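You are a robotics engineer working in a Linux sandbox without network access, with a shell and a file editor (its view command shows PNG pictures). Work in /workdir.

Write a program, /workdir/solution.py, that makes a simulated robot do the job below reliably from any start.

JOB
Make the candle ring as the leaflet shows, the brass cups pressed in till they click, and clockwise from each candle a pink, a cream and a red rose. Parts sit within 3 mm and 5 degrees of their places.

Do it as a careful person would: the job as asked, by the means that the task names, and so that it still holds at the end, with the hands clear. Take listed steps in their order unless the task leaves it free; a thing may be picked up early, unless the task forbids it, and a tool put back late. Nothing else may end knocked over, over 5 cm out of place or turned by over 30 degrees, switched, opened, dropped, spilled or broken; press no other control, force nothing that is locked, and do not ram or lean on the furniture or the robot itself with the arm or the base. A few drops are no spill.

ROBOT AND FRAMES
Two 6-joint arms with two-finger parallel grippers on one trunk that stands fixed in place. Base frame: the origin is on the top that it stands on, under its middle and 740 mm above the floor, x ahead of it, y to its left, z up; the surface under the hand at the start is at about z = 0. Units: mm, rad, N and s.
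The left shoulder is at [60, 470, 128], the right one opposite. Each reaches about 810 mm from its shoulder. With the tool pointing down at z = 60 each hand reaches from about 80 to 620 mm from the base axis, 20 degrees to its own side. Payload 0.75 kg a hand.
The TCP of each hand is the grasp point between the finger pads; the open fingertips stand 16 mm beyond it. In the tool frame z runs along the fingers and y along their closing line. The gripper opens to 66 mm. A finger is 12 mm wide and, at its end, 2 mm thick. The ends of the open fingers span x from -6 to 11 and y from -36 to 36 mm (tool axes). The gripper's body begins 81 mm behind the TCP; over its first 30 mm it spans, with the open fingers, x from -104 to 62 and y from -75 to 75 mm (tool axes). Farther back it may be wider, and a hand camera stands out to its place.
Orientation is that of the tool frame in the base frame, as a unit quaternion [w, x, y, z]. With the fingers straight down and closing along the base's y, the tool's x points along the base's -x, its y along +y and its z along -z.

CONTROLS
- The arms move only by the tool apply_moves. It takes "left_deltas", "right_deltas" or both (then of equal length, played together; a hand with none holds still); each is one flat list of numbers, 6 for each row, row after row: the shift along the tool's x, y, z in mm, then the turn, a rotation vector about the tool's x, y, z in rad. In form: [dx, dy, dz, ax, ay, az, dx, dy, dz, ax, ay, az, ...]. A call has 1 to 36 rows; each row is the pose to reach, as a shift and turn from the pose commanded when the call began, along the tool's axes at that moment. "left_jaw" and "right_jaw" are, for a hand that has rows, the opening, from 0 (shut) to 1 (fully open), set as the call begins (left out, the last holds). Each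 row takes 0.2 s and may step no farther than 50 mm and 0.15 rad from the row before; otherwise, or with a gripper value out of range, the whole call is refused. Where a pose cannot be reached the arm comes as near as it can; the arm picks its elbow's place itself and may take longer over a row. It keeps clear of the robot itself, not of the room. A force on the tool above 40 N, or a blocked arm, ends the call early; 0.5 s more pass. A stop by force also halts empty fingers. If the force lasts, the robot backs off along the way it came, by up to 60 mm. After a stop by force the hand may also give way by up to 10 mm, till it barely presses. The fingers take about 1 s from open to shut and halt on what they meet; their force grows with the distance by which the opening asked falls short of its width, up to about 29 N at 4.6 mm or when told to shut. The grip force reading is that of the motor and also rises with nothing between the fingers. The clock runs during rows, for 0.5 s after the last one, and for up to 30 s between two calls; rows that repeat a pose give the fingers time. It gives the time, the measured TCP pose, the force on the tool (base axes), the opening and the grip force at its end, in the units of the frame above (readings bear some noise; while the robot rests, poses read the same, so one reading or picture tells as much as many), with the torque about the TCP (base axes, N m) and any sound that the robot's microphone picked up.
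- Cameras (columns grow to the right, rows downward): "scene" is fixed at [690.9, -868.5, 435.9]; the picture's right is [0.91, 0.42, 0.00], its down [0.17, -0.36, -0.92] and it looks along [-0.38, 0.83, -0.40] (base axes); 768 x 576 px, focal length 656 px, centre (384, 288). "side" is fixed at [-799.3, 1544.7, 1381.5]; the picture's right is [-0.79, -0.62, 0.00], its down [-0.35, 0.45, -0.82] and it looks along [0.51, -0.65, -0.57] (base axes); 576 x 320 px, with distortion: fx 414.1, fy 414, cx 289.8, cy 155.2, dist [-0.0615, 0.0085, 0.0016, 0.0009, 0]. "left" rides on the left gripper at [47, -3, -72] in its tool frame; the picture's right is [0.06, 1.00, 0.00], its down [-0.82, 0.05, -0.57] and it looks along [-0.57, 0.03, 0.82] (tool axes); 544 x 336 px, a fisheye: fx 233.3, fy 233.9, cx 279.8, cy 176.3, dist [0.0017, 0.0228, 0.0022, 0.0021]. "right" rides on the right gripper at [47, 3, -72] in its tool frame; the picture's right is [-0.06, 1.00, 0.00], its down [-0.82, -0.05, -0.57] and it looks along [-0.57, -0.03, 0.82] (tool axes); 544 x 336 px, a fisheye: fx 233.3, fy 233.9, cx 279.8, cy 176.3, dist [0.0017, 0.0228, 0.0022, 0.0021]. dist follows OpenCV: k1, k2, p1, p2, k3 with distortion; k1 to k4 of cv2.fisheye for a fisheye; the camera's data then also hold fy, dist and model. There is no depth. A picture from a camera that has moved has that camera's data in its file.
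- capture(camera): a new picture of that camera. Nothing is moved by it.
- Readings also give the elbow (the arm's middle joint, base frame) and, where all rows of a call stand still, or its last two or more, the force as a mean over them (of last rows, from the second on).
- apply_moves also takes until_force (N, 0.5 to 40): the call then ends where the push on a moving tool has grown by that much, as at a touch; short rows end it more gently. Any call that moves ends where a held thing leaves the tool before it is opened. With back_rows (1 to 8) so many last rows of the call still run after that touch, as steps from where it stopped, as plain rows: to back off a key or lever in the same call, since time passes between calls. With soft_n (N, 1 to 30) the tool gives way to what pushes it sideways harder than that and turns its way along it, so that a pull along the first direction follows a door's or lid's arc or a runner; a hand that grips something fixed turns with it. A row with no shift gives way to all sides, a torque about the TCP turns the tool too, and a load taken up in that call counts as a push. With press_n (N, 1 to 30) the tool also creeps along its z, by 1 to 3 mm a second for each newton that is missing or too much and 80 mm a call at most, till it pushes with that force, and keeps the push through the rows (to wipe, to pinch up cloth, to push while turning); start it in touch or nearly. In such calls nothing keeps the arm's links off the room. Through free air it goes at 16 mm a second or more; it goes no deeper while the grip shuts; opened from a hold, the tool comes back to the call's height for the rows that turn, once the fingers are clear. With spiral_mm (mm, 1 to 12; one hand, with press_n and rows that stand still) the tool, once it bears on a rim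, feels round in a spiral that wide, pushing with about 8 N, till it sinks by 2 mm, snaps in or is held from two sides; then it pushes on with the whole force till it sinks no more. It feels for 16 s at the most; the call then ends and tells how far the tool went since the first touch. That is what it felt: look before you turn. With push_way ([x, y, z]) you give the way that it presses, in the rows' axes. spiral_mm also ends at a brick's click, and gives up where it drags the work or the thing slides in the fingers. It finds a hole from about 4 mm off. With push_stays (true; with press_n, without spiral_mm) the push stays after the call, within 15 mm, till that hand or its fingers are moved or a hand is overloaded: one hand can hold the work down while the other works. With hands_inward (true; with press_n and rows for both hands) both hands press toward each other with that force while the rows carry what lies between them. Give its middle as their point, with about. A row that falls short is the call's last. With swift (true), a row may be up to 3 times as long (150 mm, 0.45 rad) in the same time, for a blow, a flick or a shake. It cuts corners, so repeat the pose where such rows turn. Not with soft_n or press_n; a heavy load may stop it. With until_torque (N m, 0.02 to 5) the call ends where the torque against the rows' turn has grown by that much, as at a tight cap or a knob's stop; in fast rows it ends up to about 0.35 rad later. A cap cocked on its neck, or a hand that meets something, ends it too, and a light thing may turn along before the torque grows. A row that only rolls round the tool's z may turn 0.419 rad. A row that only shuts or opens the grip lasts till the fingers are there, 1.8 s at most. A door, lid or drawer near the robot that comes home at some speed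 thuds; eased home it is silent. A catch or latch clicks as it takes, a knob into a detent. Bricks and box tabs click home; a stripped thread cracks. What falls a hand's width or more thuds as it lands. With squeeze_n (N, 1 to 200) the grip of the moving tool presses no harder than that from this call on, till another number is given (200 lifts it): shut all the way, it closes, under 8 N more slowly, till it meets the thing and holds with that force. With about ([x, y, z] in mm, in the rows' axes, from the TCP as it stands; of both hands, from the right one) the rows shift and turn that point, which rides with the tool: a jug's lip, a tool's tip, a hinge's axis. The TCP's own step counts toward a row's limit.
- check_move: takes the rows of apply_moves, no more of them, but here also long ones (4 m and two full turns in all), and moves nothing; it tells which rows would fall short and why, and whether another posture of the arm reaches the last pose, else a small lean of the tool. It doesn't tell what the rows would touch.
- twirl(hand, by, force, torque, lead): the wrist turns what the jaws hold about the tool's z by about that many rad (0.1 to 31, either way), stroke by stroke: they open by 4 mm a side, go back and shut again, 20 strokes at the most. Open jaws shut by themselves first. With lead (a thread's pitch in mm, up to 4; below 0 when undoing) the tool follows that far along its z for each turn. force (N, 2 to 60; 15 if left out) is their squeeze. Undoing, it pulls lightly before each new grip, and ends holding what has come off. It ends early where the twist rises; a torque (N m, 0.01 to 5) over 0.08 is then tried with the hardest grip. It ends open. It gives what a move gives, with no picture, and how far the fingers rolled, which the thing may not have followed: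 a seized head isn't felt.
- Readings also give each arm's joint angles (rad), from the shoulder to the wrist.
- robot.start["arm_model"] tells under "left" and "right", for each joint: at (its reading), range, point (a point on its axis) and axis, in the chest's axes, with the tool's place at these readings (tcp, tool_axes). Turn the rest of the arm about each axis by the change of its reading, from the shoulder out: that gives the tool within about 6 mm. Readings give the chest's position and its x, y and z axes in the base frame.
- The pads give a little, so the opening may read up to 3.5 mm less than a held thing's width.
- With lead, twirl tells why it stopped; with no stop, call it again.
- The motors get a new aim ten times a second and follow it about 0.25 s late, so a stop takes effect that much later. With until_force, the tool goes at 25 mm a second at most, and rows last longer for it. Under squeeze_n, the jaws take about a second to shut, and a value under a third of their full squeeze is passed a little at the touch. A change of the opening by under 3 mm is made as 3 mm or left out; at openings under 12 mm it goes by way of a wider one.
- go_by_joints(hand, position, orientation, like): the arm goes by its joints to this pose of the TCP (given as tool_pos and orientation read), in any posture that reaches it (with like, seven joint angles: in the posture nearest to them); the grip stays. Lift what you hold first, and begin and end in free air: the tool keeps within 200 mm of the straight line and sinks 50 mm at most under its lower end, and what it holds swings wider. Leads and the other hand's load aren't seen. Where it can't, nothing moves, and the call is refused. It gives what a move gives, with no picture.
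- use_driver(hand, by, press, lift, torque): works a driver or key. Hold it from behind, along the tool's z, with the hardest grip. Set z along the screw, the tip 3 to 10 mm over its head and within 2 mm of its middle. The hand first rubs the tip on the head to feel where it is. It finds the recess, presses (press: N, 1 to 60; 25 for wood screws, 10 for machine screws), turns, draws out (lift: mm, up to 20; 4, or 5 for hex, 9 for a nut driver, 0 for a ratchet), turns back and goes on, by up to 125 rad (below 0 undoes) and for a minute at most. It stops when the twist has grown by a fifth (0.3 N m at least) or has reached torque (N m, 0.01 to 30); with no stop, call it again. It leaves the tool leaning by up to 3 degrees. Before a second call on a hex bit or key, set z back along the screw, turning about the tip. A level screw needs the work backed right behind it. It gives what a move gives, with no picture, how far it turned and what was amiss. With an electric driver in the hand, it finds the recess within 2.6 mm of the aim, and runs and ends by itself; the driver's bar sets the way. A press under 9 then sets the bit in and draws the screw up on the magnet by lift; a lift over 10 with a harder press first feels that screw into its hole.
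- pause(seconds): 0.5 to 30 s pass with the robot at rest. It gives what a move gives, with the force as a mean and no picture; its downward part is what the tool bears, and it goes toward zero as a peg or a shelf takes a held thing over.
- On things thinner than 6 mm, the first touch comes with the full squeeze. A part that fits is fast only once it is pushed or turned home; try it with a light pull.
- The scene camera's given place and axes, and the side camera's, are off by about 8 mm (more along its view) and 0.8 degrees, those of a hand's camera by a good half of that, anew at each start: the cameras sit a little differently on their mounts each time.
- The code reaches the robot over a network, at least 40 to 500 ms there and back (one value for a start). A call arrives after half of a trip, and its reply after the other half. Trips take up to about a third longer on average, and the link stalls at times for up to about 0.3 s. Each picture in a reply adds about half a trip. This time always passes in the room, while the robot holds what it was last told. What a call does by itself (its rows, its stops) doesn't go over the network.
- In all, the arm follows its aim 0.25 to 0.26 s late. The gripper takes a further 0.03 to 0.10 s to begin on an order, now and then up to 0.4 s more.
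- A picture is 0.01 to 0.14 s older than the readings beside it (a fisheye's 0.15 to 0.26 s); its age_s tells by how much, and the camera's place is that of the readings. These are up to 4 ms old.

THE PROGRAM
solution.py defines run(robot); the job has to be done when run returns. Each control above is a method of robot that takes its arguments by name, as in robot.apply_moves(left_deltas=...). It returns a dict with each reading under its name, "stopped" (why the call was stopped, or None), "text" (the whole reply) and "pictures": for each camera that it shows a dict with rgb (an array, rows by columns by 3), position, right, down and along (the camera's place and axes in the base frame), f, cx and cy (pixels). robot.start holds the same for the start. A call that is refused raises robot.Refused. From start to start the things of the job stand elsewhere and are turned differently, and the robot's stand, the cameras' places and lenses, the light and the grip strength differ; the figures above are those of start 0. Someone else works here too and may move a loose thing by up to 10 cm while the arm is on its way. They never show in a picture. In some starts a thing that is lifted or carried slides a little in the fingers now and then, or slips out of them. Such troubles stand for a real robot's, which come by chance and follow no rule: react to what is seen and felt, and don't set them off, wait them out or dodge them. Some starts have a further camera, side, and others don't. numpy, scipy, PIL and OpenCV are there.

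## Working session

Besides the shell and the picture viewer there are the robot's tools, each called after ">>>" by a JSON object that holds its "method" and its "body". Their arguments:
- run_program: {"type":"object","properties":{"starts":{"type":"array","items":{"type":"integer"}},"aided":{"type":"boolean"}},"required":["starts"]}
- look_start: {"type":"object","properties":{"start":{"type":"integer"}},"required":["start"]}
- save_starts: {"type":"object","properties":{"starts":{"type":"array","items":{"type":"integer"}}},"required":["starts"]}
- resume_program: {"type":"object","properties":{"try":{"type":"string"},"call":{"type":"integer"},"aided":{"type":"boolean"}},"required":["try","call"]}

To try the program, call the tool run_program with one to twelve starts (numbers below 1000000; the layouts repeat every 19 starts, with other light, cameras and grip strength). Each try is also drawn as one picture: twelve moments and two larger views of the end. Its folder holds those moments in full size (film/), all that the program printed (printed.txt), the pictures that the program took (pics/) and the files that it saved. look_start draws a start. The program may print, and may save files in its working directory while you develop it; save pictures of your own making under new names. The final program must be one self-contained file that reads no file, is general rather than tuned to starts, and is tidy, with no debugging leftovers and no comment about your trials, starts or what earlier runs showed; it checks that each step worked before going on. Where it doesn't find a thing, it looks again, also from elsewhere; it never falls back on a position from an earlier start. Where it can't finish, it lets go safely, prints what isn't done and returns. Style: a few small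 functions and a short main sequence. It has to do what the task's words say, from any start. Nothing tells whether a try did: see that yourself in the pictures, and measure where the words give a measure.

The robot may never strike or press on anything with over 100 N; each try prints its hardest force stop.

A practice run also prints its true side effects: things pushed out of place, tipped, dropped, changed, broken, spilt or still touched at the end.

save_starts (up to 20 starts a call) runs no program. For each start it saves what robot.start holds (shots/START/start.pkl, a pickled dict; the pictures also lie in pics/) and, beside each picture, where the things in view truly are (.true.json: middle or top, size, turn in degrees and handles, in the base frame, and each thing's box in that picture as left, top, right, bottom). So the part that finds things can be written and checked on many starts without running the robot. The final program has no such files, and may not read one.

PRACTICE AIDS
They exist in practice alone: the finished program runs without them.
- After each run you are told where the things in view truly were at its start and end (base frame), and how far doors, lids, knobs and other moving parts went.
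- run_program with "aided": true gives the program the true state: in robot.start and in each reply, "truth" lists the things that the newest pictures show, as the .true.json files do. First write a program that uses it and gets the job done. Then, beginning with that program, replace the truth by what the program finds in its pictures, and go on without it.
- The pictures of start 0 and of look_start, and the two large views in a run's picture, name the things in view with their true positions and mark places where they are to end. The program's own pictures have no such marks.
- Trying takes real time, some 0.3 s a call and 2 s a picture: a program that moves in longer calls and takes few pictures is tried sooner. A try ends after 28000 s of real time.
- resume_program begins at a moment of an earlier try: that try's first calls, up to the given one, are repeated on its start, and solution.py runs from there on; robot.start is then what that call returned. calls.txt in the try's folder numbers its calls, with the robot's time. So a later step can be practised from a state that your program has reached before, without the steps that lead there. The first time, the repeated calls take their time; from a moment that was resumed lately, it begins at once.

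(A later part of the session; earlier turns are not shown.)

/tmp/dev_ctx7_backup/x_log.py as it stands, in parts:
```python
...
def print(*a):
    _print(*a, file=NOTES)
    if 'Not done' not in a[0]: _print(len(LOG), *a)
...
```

>>> {"method": "run_program", "body": {"starts": [3,5,9,10,11,14,16,17]}}

```text
start 3: the program ran to its end; ended at 1320 s after 740 calls; force stops 0; side effects: none; picture: runs/024_start3/film.png
truly, at the start (base frame, mm): moss ring middle [315.0, -49.0, 18.0], turned -92.0 degrees; leaf collar middle [100.0, -230.0, 8.0], turned -43.0 degrees; candle middle [379.0, -257.0, 61.0], turned -90.0 degrees; leaf collar middle [370.0, -507.0, 8.0], turned 151.0 degrees; candle middle [379.0, -325.0, 61.0], turned -90.0 degrees; leaf collar middle [225.0, -509.0, 8.0], turned -171.0 degrees; candle middle [379.0, -393.0, 61.0], turned -90.0 degrees; rose head middle [118.0, 85.0, 22.0], turned -145.0 degrees; rose head middle [212.0, 290.0, 47.0], turned -19.0 degrees; rose head middle [106.0, -93.0, 22.0], turned -177.0 degrees; rose head middle [0.0, 156.0, 22.0], turned 154.0 degrees; rose head middle [111.0, 338.0, 22.0], turned 93.0 degrees; rose head middle [443.0, 145.0, 22.0], turned -5.0 degrees; rose head middle [410.0, 305.0, 26.0], turned 91.0 degrees; rose head middle [288.0, 395.0, 22.0], turned 151.0 degrees; rose head middle [210.0, 215.0, 47.0], turned 118.0 degrees
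truly, at the end (base frame, mm): moss ring middle [307.0, -59.0, 18.0], turned -87.0 degrees; leaf collar middle [133.0, 2.0, 8.0], turned 10.0 degrees; candle middle [379.0, -257.0, 61.0], turned -90.0 degrees; leaf collar middle [96.0, -225.0, 8.0], turned -96.0 degrees; candle middle [379.0, -325.0, 61.0], turned -90.0 degrees; leaf collar middle [225.0, -509.0, 8.0], turned -171.0 degrees; candle middle [379.0, -393.0, 61.0], turned -90.0 degrees; rose head middle [118.0, 85.0, 22.0], turned -145.0 degrees; rose head middle [212.0, 290.0, 47.0], turned -19.0 degrees; rose head middle [106.0, -93.0, 22.0], turned -177.0 degrees; rose head middle [0.0, 156.0, 22.0], turned 154.0 degrees; rose head middle [111.0, 338.0, 22.0], turned 93.0 degrees; rose head middle [443.0, 145.0, 22.0], turned -5.0 degrees; rose head middle [410.0, 305.0, 26.0], turned 91.0 degrees; rose head middle [288.0, 395.0, 22.0], turned 151.0 degrees; rose head middle [210.0, 215.0, 47.0], turned 118.0 degrees
728 Trouble the right arm fell short
732 Trouble the right arm fell short
734 Trouble the right arm fell short
736 Trouble the right arm fell short
738 Trouble the right arm fell short
Traceback (most recent call last):
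  File "solution.py", line 1439, in run
    _run(robot)
    ~~~~^^^^^^^
  File "solution.py", line 1487, in _run
    clear_hands(bench)
    ~~~~~~~~~~~^^^^^^^
  File "solution.py", line 1343, in clear_hands
    bench.park(arm)
    ~~~~~~~~~~^^^^^
  File "solution.py", line 906, in park
    self.go(arm, T)
    ~~~~~~~^^^^^^^^
  File "solution.py", line 901, in go
    self.room(arm, other_at=()).travel(arm, T, jaw)
    ~~~~~~~~~~~~~~~~~~~~~~~~~~~~~~~~~~^^^^^^^^^^^^^
  File "solution.py", line 702, in travel
    raise Trouble(f"the {arm.side} arm fell short")
<run_path>.Trouble: the right arm fell short
placed 1

start 5: the program ran to its end; ended at 1329 s after 655 calls; force stops 0; side effects: none; picture: runs/024_start5/film.png
truly, at the start (base frame, mm): moss ring middle [369.0, -33.0, 18.0], turned -89.0 degrees; leaf collar middle [175.0, -14.0, 8.0], turned -94.0 degrees; candle middle [429.0, -207.0, 61.0], turned -90.0 degrees; leaf collar middle [160.0, -229.0, 8.0], turned -54.0 degrees; candle middle [429.0, -275.0, 61.0], turned -90.0 degrees; leaf collar middle [45.0, -306.0, 8.0], turned -72.0 degrees; candle middle [429.0, -343.0, 61.0], turned -90.0 degrees; rose head middle [337.0, 265.0, 47.0], turned -90.0 degrees; rose head middle [310.0, 447.0, 22.0], turned -129.0 degrees; rose head middle [401.0, 407.0, 22.0], turned 170.0 degrees; rose head middle [93.0, 119.0, 22.0], turned 72.0 degrees; rose head middle [192.0, 174.0, 22.0], turned -16.0 degrees; rose head middle [492.0, 392.0, 22.0], turned -162.0 degrees; rose head middle [446.0, 217.0, 27.0], turned 111.0 degrees; rose head middle [488.0, 153.0, 22.0], turned 20.0 degrees; rose head middle [119.0, 287.0, 22.0], turned 122.0 degrees
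truly, at the end (base frame, mm): moss ring middle [357.0, -46.0, 18.0], turned -80.0 degrees; leaf collar middle [175.0, -14.0, 8.0], turned -94.0 degrees; candle middle [429.0, -207.0, 61.0], turned -90.0 degrees; leaf collar middle [108.0, -104.0, 8.0], turned 5.0 degrees; candle middle [429.0, -275.0, 61.0], turned -90.0 degrees; leaf collar middle [45.0, -306.0, 8.0], turned -72.0 degrees; candle middle [429.0, -343.0, 61.0], turned -90.0 degrees; rose head middle [337.0, 265.0, 47.0], turned -90.0 degrees; rose head middle [310.0, 447.0, 22.0], turned -129.0 degrees; rose head middle [401.0, 407.0, 22.0], turned 170.0 degrees; rose head middle [93.0, 119.0, 22.0], turned 72.0 degrees; rose head middle [192.0, 174.0, 22.0], turned -16.0 degrees; rose head middle [492.0, 392.0, 22.0], turned -162.0 degrees; rose head middle [446.0, 217.0, 27.0], turned 111.0 degrees; rose head middle [488.0, 153.0, 22.0], turned 20.0 degrees; rose head middle [119.0, 287.0, 22.0], turned 122.0 degrees
placed 1

start 9: the program ran to its end; ended at 1273 s after 708 calls; force stops 0; side effects: none; picture: runs/024_start9/film.png
truly, at the start (base frame, mm): moss ring middle [355.0, -5.0, 18.0], turned -90.0 degrees; leaf collar middle [234.0, -199.0, 8.0], turned -80.0 degrees; candle middle [429.0, -207.0, 61.0], turned -90.0 degrees; leaf collar middle [115.0, -37.0, 8.0], turned 28.0 degrees; candle middle [429.0, -275.0, 61.0], turned -90.0 degrees; leaf collar middle [224.0, -379.0, 8.0], turned -44.0 degrees; candle middle [429.0, -343.0, 61.0], turned -90.0 degrees; rose head middle [337.0, 265.0, 47.0], turned -90.0 degrees; rose head middle [202.0, 453.0, 22.0], turned 0.0 degrees; rose head middle [119.0, 160.0, 22.0], turned 50.0 degrees; rose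 head middle [287.0, 476.0, 22.0], turned -17.0 degrees; rose head middle [488.0, 383.0, 22.0], turned -2.0 degrees; rose head middle [354.0, 436.0, 21.0], turned -118.0 degrees; rose head middle [476.0, 269.0, 24.0], turned 96.0 degrees; rose head middle [386.0, 155.0, 27.0], turned 39.0 degrees; rose head middle [137.0, 274.0, 22.0], turned 89.0 degrees
truly, at the end (base frame, mm): moss ring middle [352.0, -4.0, 18.0], turned -89.0 degrees; leaf collar middle [168.0, 58.0, 8.0], turned 37.0 degrees; candle middle [429.0, -207.0, 61.0], turned -90.0 degrees; leaf collar middle [115.0, -37.0, 8.0], turned 28.0 degrees; candle middle [429.0, -275.0, 61.0], turned -90.0 degrees; leaf collar middle [224.0, -379.0, 8.0], turned -44.0 degrees; candle middle [429.0, -343.0, 61.0], turned -90.0 degrees; rose head middle [337.0, 265.0, 47.0], turned -90.0 degrees; rose head middle [202.0, 453.0, 22.0], turned 0.0 degrees; rose head middle [119.0, 160.0, 22.0], turned 50.0 degrees; rose head middle [287.0, 476.0, 22.0], turned -17.0 degrees; rose head middle [488.0, 383.0, 22.0], turned -2.0 degrees; rose head middle [354.0, 436.0, 21.0], turned -118.0 degrees; rose head middle [476.0, 269.0, 24.0], turned 96.0 degrees; rose head middle [386.0, 155.0, 27.0], turned 39.0 degrees; rose head middle [137.0, 274.0, 22.0], turned 89.0 degrees
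placed 1

start 10: the program ran to its end; ended at 1444 s after 697 calls; force stops 0; side effects: ring leaves is still touched; ring leaves does not stay where it was left; picture: runs/024_start10/film.png
truly, at the start (base frame, mm): moss ring middle [319.0, -35.0, 18.0], turned -98.0 degrees; leaf collar middle [127.0, -135.0, 8.0], turned -84.0 degrees; candle middle [364.0, -253.0, 61.0], turned -90.0 degrees; leaf collar middle [150.0, -346.0, 8.0], turned -44.0 degrees; candle middle [364.0, -321.0, 61.0], turned -90.0 degrees; leaf collar middle [229.0, -486.0, 8.0], turned 77.0 degrees; candle middle [364.0, -389.0, 61.0], turned -90.0 degrees; rose head middle [431.0, 356.0, 22.0], turned 62.0 degrees; rose head middle [354.0, 386.0, 22.0], turned -50.0 degrees; rose head middle [50.0, 221.0, 22.0], turned -133.0 degrees; rose head middle [103.0, 317.0, 22.0], turned 135.0 degrees; rose head middle [436.0, 195.0, 22.0], turned 88.0 degrees; rose head middle [262.0, 405.0, 22.0], turned -131.0 degrees; rose head middle [360.0, 290.0, 47.0], turned -24.0 degrees; rose head middle [443.0, 272.0, 22.0], turned 5.0 degrees; rose head middle [210.0, 215.0, 47.0], turned 118.0 degrees
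truly, at the end (base frame, mm): moss ring middle [320.0, -38.0, 18.0], turned -100.0 degrees; leaf collar middle [129.0, -1.0, 8.0], turned -16.0 degrees; candle middle [364.0, -253.0, 61.0], turned -90.0 degrees; leaf collar middle [265.0, -12.0, 184.0], turned 172.0 degrees; candle middle [364.0, -321.0, 61.0], turned -90.0 degrees; leaf collar middle [229.0, -486.0, 8.0], turned 77.0 degrees; candle middle [364.0, -389.0, 61.0], turned -90.0 degrees; rose head middle [431.0, 356.0, 22.0], turned 62.0 degrees; rose head middle [354.0, 386.0, 22.0], turned -50.0 degrees; rose head middle [50.0, 221.0, 22.0], turned -133.0 degrees; rose head middle [103.0, 317.0, 22.0], turned 135.0 degrees; rose head middle [436.0, 195.0, 22.0], turned 88.0 degrees; rose head middle [262.0, 405.0, 22.0], turned -131.0 degrees; rose head middle [361.0, 291.0, 47.0], turned -25.0 degrees; rose head middle [443.0, 272.0, 22.0], turned 5.0 degrees; rose head middle [211.0, 222.0, 47.0], turned 117.0 degrees
681 Trouble the right arm fell short
685 Trouble the right arm fell short
688 Trouble the right arm fell short
691 Trouble the right arm fell short
694 Trouble the right arm fell short
Traceback (most recent call last):
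  File "solution.py", line 1439, in run
    _run(robot)
    ~~~~^^^^^^^
  File "solution.py", line 1487, in _run
    clear_hands(bench)
    ~~~~~~~~~~~^^^^^^^
  File "solution.py", line 1338, in clear_hands
    lay_aside(bench, arm)
    ~~~~~~~~~^^^^^^^^^^^^
  File "solution.py", line 1284, in lay_aside
    bench.go(arm, plan.poses[1])
    ~~~~~~~~^^^^^^^^^^^^^^^^^^^^
  File "solution.py", line 901, in go
    self.room(arm, other_at=()).travel(arm, T, jaw)
    ~~~~~~~~~~~~~~~~~~~~~~~~~~~~~~~~~~^^^^^^^^^^^^^
  File "solution.py", line 702, in travel
    raise Trouble(f"the {arm.side} arm fell short")
<run_path>.Trouble: the right arm fell short
placed 1

start 11: the program ran to its end; ended at 1267 s after 718 calls; force stops 0; side effects: none; picture: runs/024_start11/film.png
truly, at the start (base frame, mm): moss ring middle [355.0, -55.0, 18.0], turned -90.0 degrees; leaf collar middle [167.0, -171.0, 8.0], turned 101.0 degrees; candle middle [391.0, -275.0, 61.0], turned -107.0 degrees; leaf collar middle [415.0, -540.0, 8.0], turned -98.0 degrees; candle middle [370.0, -340.0, 61.0], turned -107.0 degrees; leaf collar middle [142.0, -332.0, 8.0], turned 155.0 degrees; candle middle [350.0, -405.0, 61.0], turned -107.0 degrees; rose head middle [495.0, 343.0, 22.0], turned 19.0 degrees; rose head middle [224.0, 290.0, 27.0], turned -74.0 degrees; rose head middle [459.0, 55.0, 15.0], turned 53.0 degrees; rose head middle [286.0, 407.0, 22.0], turned -127.0 degrees; rose head middle [461.0, 242.0, 22.0], turned 179.0 degrees; rose head middle [228.0, 110.0, 15.0], turned 31.0 degrees; rose head middle [394.0, 392.0, 22.0], turned -18.0 degrees; rose head middle [334.0, 142.0, 47.0], turned 47.0 degrees; rose head middle [120.0, 69.0, 22.0], turned 152.0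 degrees
truly, at the end (base frame, mm): moss ring middle [346.0, -53.0, 18.0], turned -89.0 degrees; leaf collar middle [89.0, -161.0, 8.0], turned -77.0 degrees; candle middle [391.0, -275.0, 61.0], turned -107.0 degrees; leaf collar middle [148.0, -3.0, 8.0], turned -61.0 degrees; candle middle [370.0, -340.0, 61.0], turned -107.0 degrees; leaf collar middle [142.0, -332.0, 8.0], turned 155.0 degrees; candle middle [350.0, -405.0, 61.0], turned -107.0 degrees; rose head middle [495.0, 343.0, 22.0], turned 19.0 degrees; rose head middle [224.0, 290.0, 27.0], turned -74.0 degrees; rose head middle [459.0, 55.0, 15.0], turned 53.0 degrees; rose head middle [286.0, 407.0, 22.0], turned -127.0 degrees; rose head middle [461.0, 242.0, 22.0], turned 179.0 degrees; rose head middle [228.0, 110.0, 15.0], turned 31.0 degrees; rose head middle [394.0, 392.0, 22.0], turned -18.0 degrees; rose head middle [334.0, 142.0, 47.0], turned 47.0 degrees; rose head middle [120.0, 69.0, 22.0], turned 152.0 degrees
placed 1

start 14: the program ran to its end; ended at 1196 s after 687 calls; force stops 0; side effects: none; picture: runs/024_start14/film.png
truly, at the start (base frame, mm): moss ring middle [379.0, 10.0, 18.0], turned 80.0 degrees; leaf collar middle [133.0, -46.0, 8.0], turned -65.0 degrees; candle middle [401.0, -244.0, 61.0], turned -92.0 degrees; leaf collar middle [231.0, -234.0, 8.0], turned -13.0 degrees; candle middle [399.0, -312.0, 61.0], turned -92.0 degrees; leaf collar middle [127.0, -343.0, 8.0], turned -57.0 degrees; candle middle [397.0, -379.0, 61.0], turned -92.0 degrees; rose head middle [336.0, 339.0, 47.0], turned -160.0 degrees; rose head middle [255.0, 377.0, 26.0], turned 149.0 degrees; rose head middle [127.0, 139.0, 22.0], turned 26.0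 degrees; rose head middle [260.0, 190.0, 47.0], turned 123.0 degrees; rose head middle [461.0, 286.0, 22.0], turned 159.0 degrees; rose head middle [411.0, 426.0, 22.0], turned 96.0 degrees; rose head middle [490.0, 208.0, 22.0], turned 79.0 degrees; rose head middle [183.0, 240.0, 22.0], turned -36.0 degrees; rose head middle [103.0, 281.0, 22.0], turned -3.0 degrees
truly, at the end (base frame, mm): moss ring middle [374.0, 25.0, 18.0], turned 81.0 degrees; leaf collar middle [133.0, -46.0, 8.0], turned -65.0 degrees; candle middle [401.0, -244.0, 61.0], turned -92.0 degrees; leaf collar middle [196.0, 23.0, 8.0], turned 108.0 degrees; candle middle [399.0, -312.0, 61.0], turned -92.0 degrees; leaf collar middle [127.0, -343.0, 8.0], turned -57.0 degrees; candle middle [397.0, -379.0, 61.0], turned -92.0 degrees; rose head middle [336.0, 339.0, 47.0], turned -160.0 degrees; rose head middle [255.0, 377.0, 26.0], turned 149.0 degrees; rose head middle [127.0, 139.0, 22.0], turned 26.0 degrees; rose head middle [260.0, 190.0, 47.0], turned 123.0 degrees; rose head middle [461.0, 286.0, 22.0], turned 159.0 degrees; rose head middle [411.0, 426.0, 22.0], turned 96.0 degrees; rose head middle [490.0, 208.0, 22.0], turned 79.0 degrees; rose head middle [183.0, 240.0, 22.0], turned -36.0 degrees; rose head middle [103.0, 281.0, 22.0], turned -3.0 degrees
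placed 1

start 16: the program ran to its end; ended at 1549 s after 899 calls; force stops 0; side effects: none; picture: runs/024_start16/film.png
truly, at the start (base frame, mm): moss ring middle [305.0, -55.0, 18.0], turned -90.0 degrees; leaf collar middle [86.0, -105.0, 8.0], turned -3.0 degrees; candle middle [379.0, -257.0, 61.0], turned -90.0 degrees; leaf collar middle [219.0, -314.0, 8.0], turned -77.0 degrees; candle middle [379.0, -325.0, 61.0], turned -90.0 degrees; leaf collar middle [82.0, -325.0, 8.0], turned 159.0 degrees; candle middle [379.0, -393.0, 61.0], turned -90.0 degrees; rose head middle [26.0, 135.0, 22.0], turned 159.0 degrees; rose head middle [121.0, 11.0, 22.0], turned -103.0 degrees; rose head middle [445.0, 150.0, 22.0], turned -177.0 degrees; rose head middle [387.0, 154.0, 33.0], turned -61.0 degrees; rose head middle [96.0, 301.0, 22.0], turned -173.0 degrees; rose head middle [285.0, 383.0, 22.0], turned -56.0 degrees; rose head middle [434.0, 282.0, 21.0], turned -21.0 degrees; rose head middle [284.0, 142.0, 47.0], turned 47.0 degrees; rose head middle [210.0, 215.0, 47.0], turned 118.0 degrees
truly, at the end (base frame, mm): moss ring middle [298.0, -60.0, 18.0], turned -87.0 degrees; leaf collar middle [87.0, -97.0, 8.0], turned 108.0 degrees; candle middle [379.0, -257.0, 61.0], turned -90.0 degrees; leaf collar middle [104.0, 101.0, 8.0], turned 1.0 degrees; candle middle [379.0, -325.0, 61.0], turned -90.0 degrees; leaf collar middle [82.0, -325.0, 8.0], turned 159.0 degrees; candle middle [379.0, -393.0, 61.0], turned -90.0 degrees; rose head middle [26.0, 135.0, 22.0], turned 159.0 degrees; rose head middle [121.0, 11.0, 22.0], turned -103.0 degrees; rose head middle [445.0, 150.0, 22.0], turned -177.0 degrees; rose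 head middle [387.0, 154.0, 33.0], turned -61.0 degrees; rose head middle [96.0, 301.0, 22.0], turned -173.0 degrees; rose head middle [285.0, 383.0, 22.0], turned -56.0 degrees; rose head middle [434.0, 282.0, 21.0], turned -21.0 degrees; rose head middle [284.0, 142.0, 47.0], turned 47.0 degrees; rose head middle [210.0, 215.0, 47.0], turned 118.0 degrees
679 Trouble the fingers missed a collar
placed 1

start 17: the program ran to its end; ended at 984 s after 591 calls; force stops 0; side effects: none; picture: runs/024_start17/film.png
truly, at the start (base frame, mm): moss ring middle [305.0, -55.0, 18.0], turned -90.0 degrees; leaf collar middle [201.0, -489.0, 8.0], turned -87.0 degrees; candle middle [373.0, -243.0, 61.0], turned -89.0 degrees; leaf collar middle [1.0, -216.0, 8.0], turned -152.0 degrees; candle middle [374.0, -311.0, 61.0], turned -89.0 degrees; leaf collar middle [223.0, -369.0, 8.0], turned -167.0 degrees; candle middle [375.0, -379.0, 61.0], turned -89.0 degrees; rose head middle [287.0, 215.0, 47.0], turned -90.0 degrees; rose head middle [440.0, 144.0, 22.0], turned 50.0 degrees; rose head middle [99.0, 103.0, 22.0], turned 176.0 degrees; rose head middle [78.0, -80.0, 22.0], turned 5.0 degrees; rose head middle [431.0, 354.0, 22.0], turned -24.0 degrees; rose head middle [255.0, 401.0, 22.0], turned -173.0 degrees; rose head middle [328.0, 355.0, 22.0], turned -110.0 degrees; rose head middle [145.0, 266.0, 25.0], turned -96.0 degrees; rose head middle [185.0, 340.0, 26.0], turned -177.0 degrees
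truly, at the end (base frame, mm): moss ring middle [309.0, -52.0, 18.0], turned -88.0 degrees; leaf collar middle [201.0, -489.0, 8.0], turned -87.0 degrees; candle middle [373.0, -243.0, 61.0], turned -89.0 degrees; leaf collar middle [137.0, 0.0, 8.0], turned -145.0 degrees; candle middle [374.0, -311.0, 61.0], turned -89.0 degrees; leaf collar middle [158.0, -178.0, 8.0], turned -79.0 degrees; candle middle [375.0, -379.0, 61.0], turned -89.0 degrees; rose head middle [287.0, 215.0, 47.0], turned -90.0 degrees; rose head middle [440.0, 144.0, 22.0], turned 50.0 degrees; rose head middle [99.0, 103.0, 22.0], turned 176.0 degrees; rose head middle [78.0, -80.0, 22.0], turned 5.0 degrees; rose head middle [431.0, 354.0, 22.0], turned -24.0 degrees; rose head middle [255.0, 401.0, 22.0], turned -173.0 degrees; rose head middle [328.0, 355.0, 22.0], turned -110.0 degrees; rose head middle [145.0, 266.0, 25.0], turned -96.0 degrees; rose head middle [185.0, 340.0, 26.0], turned -177.0 degrees
579 Trouble a collar is out of reach
583 Trouble the right arm fell short
585 Trouble the right arm fell short
587 Trouble the right arm fell short
589 Trouble the right arm fell short
placed 1
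```

```bash
cd /workdir/dev; cat > q18.py <<'E'
import glob,sys,re,collections,numpy as np
R=[]
for f in sorted(glob.glob(f'/workdir/runs/{sys.argv[1]}*/notes.txt')):
    s=f.split('/')[-2]; o=''
    for l in open(f):
        if 'TRIAL' in l:
            w=l.split(); lags=[float(x) for x in re.search(r'\[(.*)\]',l)[1].split()]; ok=len(lags)==2 and lags[1]<8
            R.append((w[2],int(w[3]),float(w[4]),float(w[5]),ok,max(lags))); sq=w[3]; g=w[9]; o+=f' {w[2]}{float(w[4]):+.0f}'+('' if ok else '!' if len(lags)==1 else '?')
        if 'put down' in l: o+=' |'
    print(s,sq,g,o)
for name in sorted({r[0] for r in R}):
    print(name,'e:',*['%d:%d/%d'%(e,sum(r[4] for r in R if r[0]==name and r[2]==e),sum(1 for r in R if r[0]==name and r[2]==e)) for e in range(-3,4)],'  d:',*['%d:%d/%d'%(e,sum(r[4] for r in R if r[0]==name and r[3]==e),sum(1 for r in R if r[0]==name and r[3]==e)) for e in range(-2,3)],' sq:',*['%d:%d/%d'%(e,sum(r[4] for r in R if r[0]==name and r[1]==e),sum(1 for r in R if r[0]==name and r[1]==e)) for e in sorted({r[1] for r in R})])
E
python q18.py 024; for s in 3 10 17; do echo; tail -32 ../runs/024_start$s/notes.txt | grep -v "^ \|ring " | cut -c1-260 | head -16; done
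```

```text
024_start10 16 32.8  A-1? B+0! | C-1 D+0 A+3 B-2 C+0 D-1 A+1! B-1 C-1 D+3 A+0 B-3 C-2 D-3! | A+3! B-3! C-2! D+2 A-3! B-2! | C-1 D-1 A+3 B+0 C+3 D+1 A-3? B-1! C+2!
024_start11 16 32.5  A+2 B+2 C+3 D-2! A+3 B+1 C+0 D+0 A-2? | B+1 C+0 D+0 A+3! | B+0 C+1 D-1 A-1? B+0 C+2 D+2 A-1 B+1! C+0! D-1! | A+0 B+3? C-3! D+0 A+2 B+0 C-1 D-1 |
024_start14 8 33.2  A+3 B-3! C-1 D+2 A-2! B-3? | C+0 D-3? A+3 B-3! C+3? D-2! A-2! B+1 C+1 D-3! A+0 B+1 C+1! D-3! A+3? B-1 C+0 D-1 A+0 B-2! C+3 D-1 A+3? | B-3? | C-2 D+1 |
024_start16 16 32.7  A+0 B+2 C+0 D-3? | A-3! B-3! | C-1 D+1 A+2 B+1 C+0 D+0 A+2 B-1? | C-2! D-3! A+0! B+2! C+3 D+2 A+0 B-3! | C+3 D+0! A+3! B+0! C-3! | D+3 A+1 B-2! C+2 D+0 |
024_start17 25 33.2  A+2 B-3! C+0 D-3! A+1! B-1! C+1 D+1 A-2! B-2! C+0 D+0 A-3! B-1! C+3! D-3! A+0! B+0 C-2! D+3! A-3! B+1 C-3! D+2 A-2! | B+2 C-1? D+1 A+0 B+3 |
024_start3 8 33.8  A+3 B-2? C-3! | D-2? | A+1 B+1 C+1 D+1 A+1 B+3 C+3 D-3? | A-1? | B+3 C+0! D-1 | A+1! B-2! | C-1 D+0 A+1 B+3 C-2? | D-1! A+0! |
024_start5 25 32.5  A+0! B+0! C+3 D-2! A+0! | B-2! C-1! D+2 A-2? | B+2 C+2 D-3! A+0 B+1 C-2! D+1 A+1 B+1 C+2 D+1 A-3! B+2 C+0 D-2! A+3 B-2! C+0 D+1! A-1 B+0 C+0 D+1! |
024_start9 16 32.8  A+2 B-1 C-1 D+2 A-3! B+3 C-2 D+0 A-2! B+0 C+1 D+0 A-3! B+0 C+1? D+1 A+0 B-1! C+1 D-3! | A-1! B+0! C-1! D-3! A-2! | B+3 C-2 D-1 A-1? | B-1 C-1 D-1! |
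A e: -3:0/8 -2:0/8 -1:2/7 0:9/14 1:5/8 2:6/6 3:7/12   d: -2:0/0 -1:15/25 0:7/21 1:7/17 2:0/0  sq: 8:8/15 16:15/32 25:6/16
B e: -3:1/9 -2:1/9 -1:4/9 0:8/12 1:9/10 2:5/6 3:6/7   d: -2:0/0 -1:9/17 0:13/24 1:12/21 2:0/0  sq: 8:7/14 16:18/32 25:9/16
C e: -3:0/4 -2:4/9 -1:9/12 0:12/14 1:6/8 2:4/5 3:7/9   d: -2:0/0 -1:14/19 0:14/20 1:14/22 2:0/0  sq: 8:9/14 16:24/32 25:9/15
D e: -3:0/12 -2:0/5 -1:8/11 0:10/11 1:9/11 2:7/7 3:2/3   d: -2:0/0 -1:13/18 0:15/25 1:8/17 2:0/0  sq: 8:7/14 16:22/31 25:7/15

653     measure [0.53 0.75] change [ 0.16  0.07 -0.47 -0.    0.07  0.01] held [10.91  0.02 20.71] 0.72
659 TRIAL C 8 -2.0 1.0 0.65 0.03 gap 33.1 [ 4.72 15.42]
665     measure [0.34 0.64] change [-4.4  -0.27 -3.25 -0.07 -0.36  0.01] held [12.32  0.93 15.5 ] 0.65
669   put down [ 110.5  -218.55   10.34]
677   pick right [ 110.5  -218.55   10.34] room 9.0 gap 51 shown [0.73 0.7 ] change [-0.07  0.55  2.32 -0.01 -0.01  0.1 ] needed 0.35 aside 0
681     at [ 1.07 -0.59 -0.82  0.    0.   -0.  ] room 9.0 gap 51
683     gap 33.8
694     measure [0.61 0.66] change [ 0.6   0.81 -0.54  0.01  0.05 -0.03] held [ 8.11  0.94 22.22] 0.60
699 TRIAL D 8 -1.0 0.0 0.63 0.04 gap 34.0 [6.1]
705     measure [0.4  0.67] change [ 1.91 -3.29 -0.47  0.19  0.15 -0.02] held [10.92  0.79 19.61] 0.63
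709 SOUND ["right hand out of reach, approached as far as the arm can: row 8 (row 8: the arm can't take that pose from this posture; short by 4.0 mm and 0.07 rad)"]
710 TRIAL A 8 0.0 1.0 0.87 0.06 gap 33.8 [9.23]
716     measure [0.39 0.62] change [ 1.53 -2.24 -0.49  0.09  0.06 -0.01] held [12.31  0.79 17.23] 0.87
721   put down [  89.55 -219.04   10.45]
723 SOUND ['right hand out of reach, approached as far as the arm can: row 25 (row 25: joint 4, 6 at its end (1 is at the shoulder); short by 3.0 mm and 0.052 rad)']
727 SOUND ['right hand out of reach, approached as far as the arm can: row 2 (row 2: joint 4, 6 at its end (1 is at the shoulder); short by 2.0 mm and 0.052 rad)']

625 TRIAL C 16 3.0 -1.0 0.73 0.00 gap 33.2 [1.06 1.14]
631     measure [0.75 0.6 ] change [ 0.78  0.53 -0.07 -0.05  0.03 -0.03] held [11.96  0.27 21.04] 0.73
634 TRIAL D 16 1.0 -1.0 0.67 0.01 gap 33.2 [-0.07 -0.96]
640     measure [0.74 0.67] change [-0.75  0.38  0.12 -0.01 -0.    0.01] held [11.97 -0.56 21.19] 0.67
644 TRIAL A 16 -3.0 -1.0 0.66 0.01 gap 32.8 [ 0.1  10.45]
650     measure [0.56 0.77] change [-1.33 -1.86  0.07  0.14 -0.06 -0.03] held [13.77 -1.1  19.89] 0.66
656    settle [-0.6  -0.45 -0.06 -0.83  0.56  0.27]
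658 SOUND ["right hand out of reach, approached as far as the arm can: row 7 (row 7: the arm can't take that pose from this posture; short by 2.0 mm and 0.087 rad)"]
659 TRIAL B 16 -1.0 1.0 0.81 -0.00 gap 32.8 [10.31]
660 SOUND ["right hand out of reach, approached as far as the arm can: row 1 (row 1: the arm can't take that pose from this posture; short by 26.0 mm and 0.087 rad)"]
666     measure [0.54 0.72] change [-0.64 -0.43 -0.61  0.05 -0.02 -0.01] held [13.76 -1.56 19.02] 0.81
667 SOUND ["right hand out of reach, approached as far as the arm can: row 6 (row 6: the arm can't take that pose from this posture; short by 7.0 mm and 0.14 rad)"]
673    settle [-0.49 -0.7   1.33  1.35  1.18  2.34]
675 SOUND ["right hand out of reach, approached as far as the arm can: row 9 (row 9: the arm can't take that pose from this posture; short by 3.0 mm and 0.087 rad)"]
676 TRIAL C 16 2.0 1.0 0.87 -0.01 gap 32.8 [12.23]
677 SOUND ["right hand out of reach, approached as far as the arm can: row 1 (row 1: the arm can't take that pose from this posture; short by 5.0 mm and 0.087 rad)"]

507 TRIAL B 25 2.0 1.0 0.62 0.05 gap 33.2 [1.42 1.15]
513     measure [0.67 0.56] change [-0.35 -0.46 -0.29 -0.01  0.    0.01] held [ 9.57  0.21 22.19] 0.62
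520 TRIAL C 25 -1.0 -1.0 0.62 0.05 gap 33.2 [ 1.16 10.13]
526     measure [0.55 0.53] change [-1.03 -2.77 -0.48  0.19 -0.06  0.03] held [11.71  0.03 20.1 ] 0.62
532    settle [ 0.12  0.52 -0.28  0.13 -0.03 -0.21]
534 TRIAL D 25 1.0 0.0 0.81 0.05 gap 33.2 [1.53 0.67]
540     measure [0.43 0.61] change [-0.41  0.87  0.14 -0.02  0.02  0.04] held [11.35 -0.63 20.72] 0.81
545 TRIAL A 25 0.0 0.0 0.79 0.06 gap 33.2 [-0.14  0.  ]
551     measure [0.29 0.56] change [-0.92 -1.3  -0.05  0.09 -0.05  0.04] held [12.42 -1.02 19.61] 0.79
557    settle [ 0.55  0.28  0.57 -0.01 -0.26 -0.39]
559 SOUND ["right hand out of reach, approached as far as the arm can: row 11 (row 11: the arm can't take that pose from this posture; short by 5.0 mm and 0.07 rad)"]
561 TRIAL B 25 3.0 0.0 0.89 0.04 gap 33.2 [ 4.04 -0.7 ]
567     measure [0.17 0.53] change [ 1.5  -4.44  0.27 -0.03  0.    0.03] held [14.73  2.11 16.98] 0.89
571   put down [ 149.29 -179.27   10.12]
573 SOUND ['right hand out of reach, approached as far as the arm can: row 16 (row 16: joint 4 at its end (1 is at the shoulder); short by 10.0 mm and 0.122 rad)']
579   pick right [ 149.29 -179.27   10.12] room 9.0 gap 51 shown [0.66 0.68] change [ 7.36  7.29 10.22 -0.03  0.01 -0.02] needed 0.35 aside 0
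```

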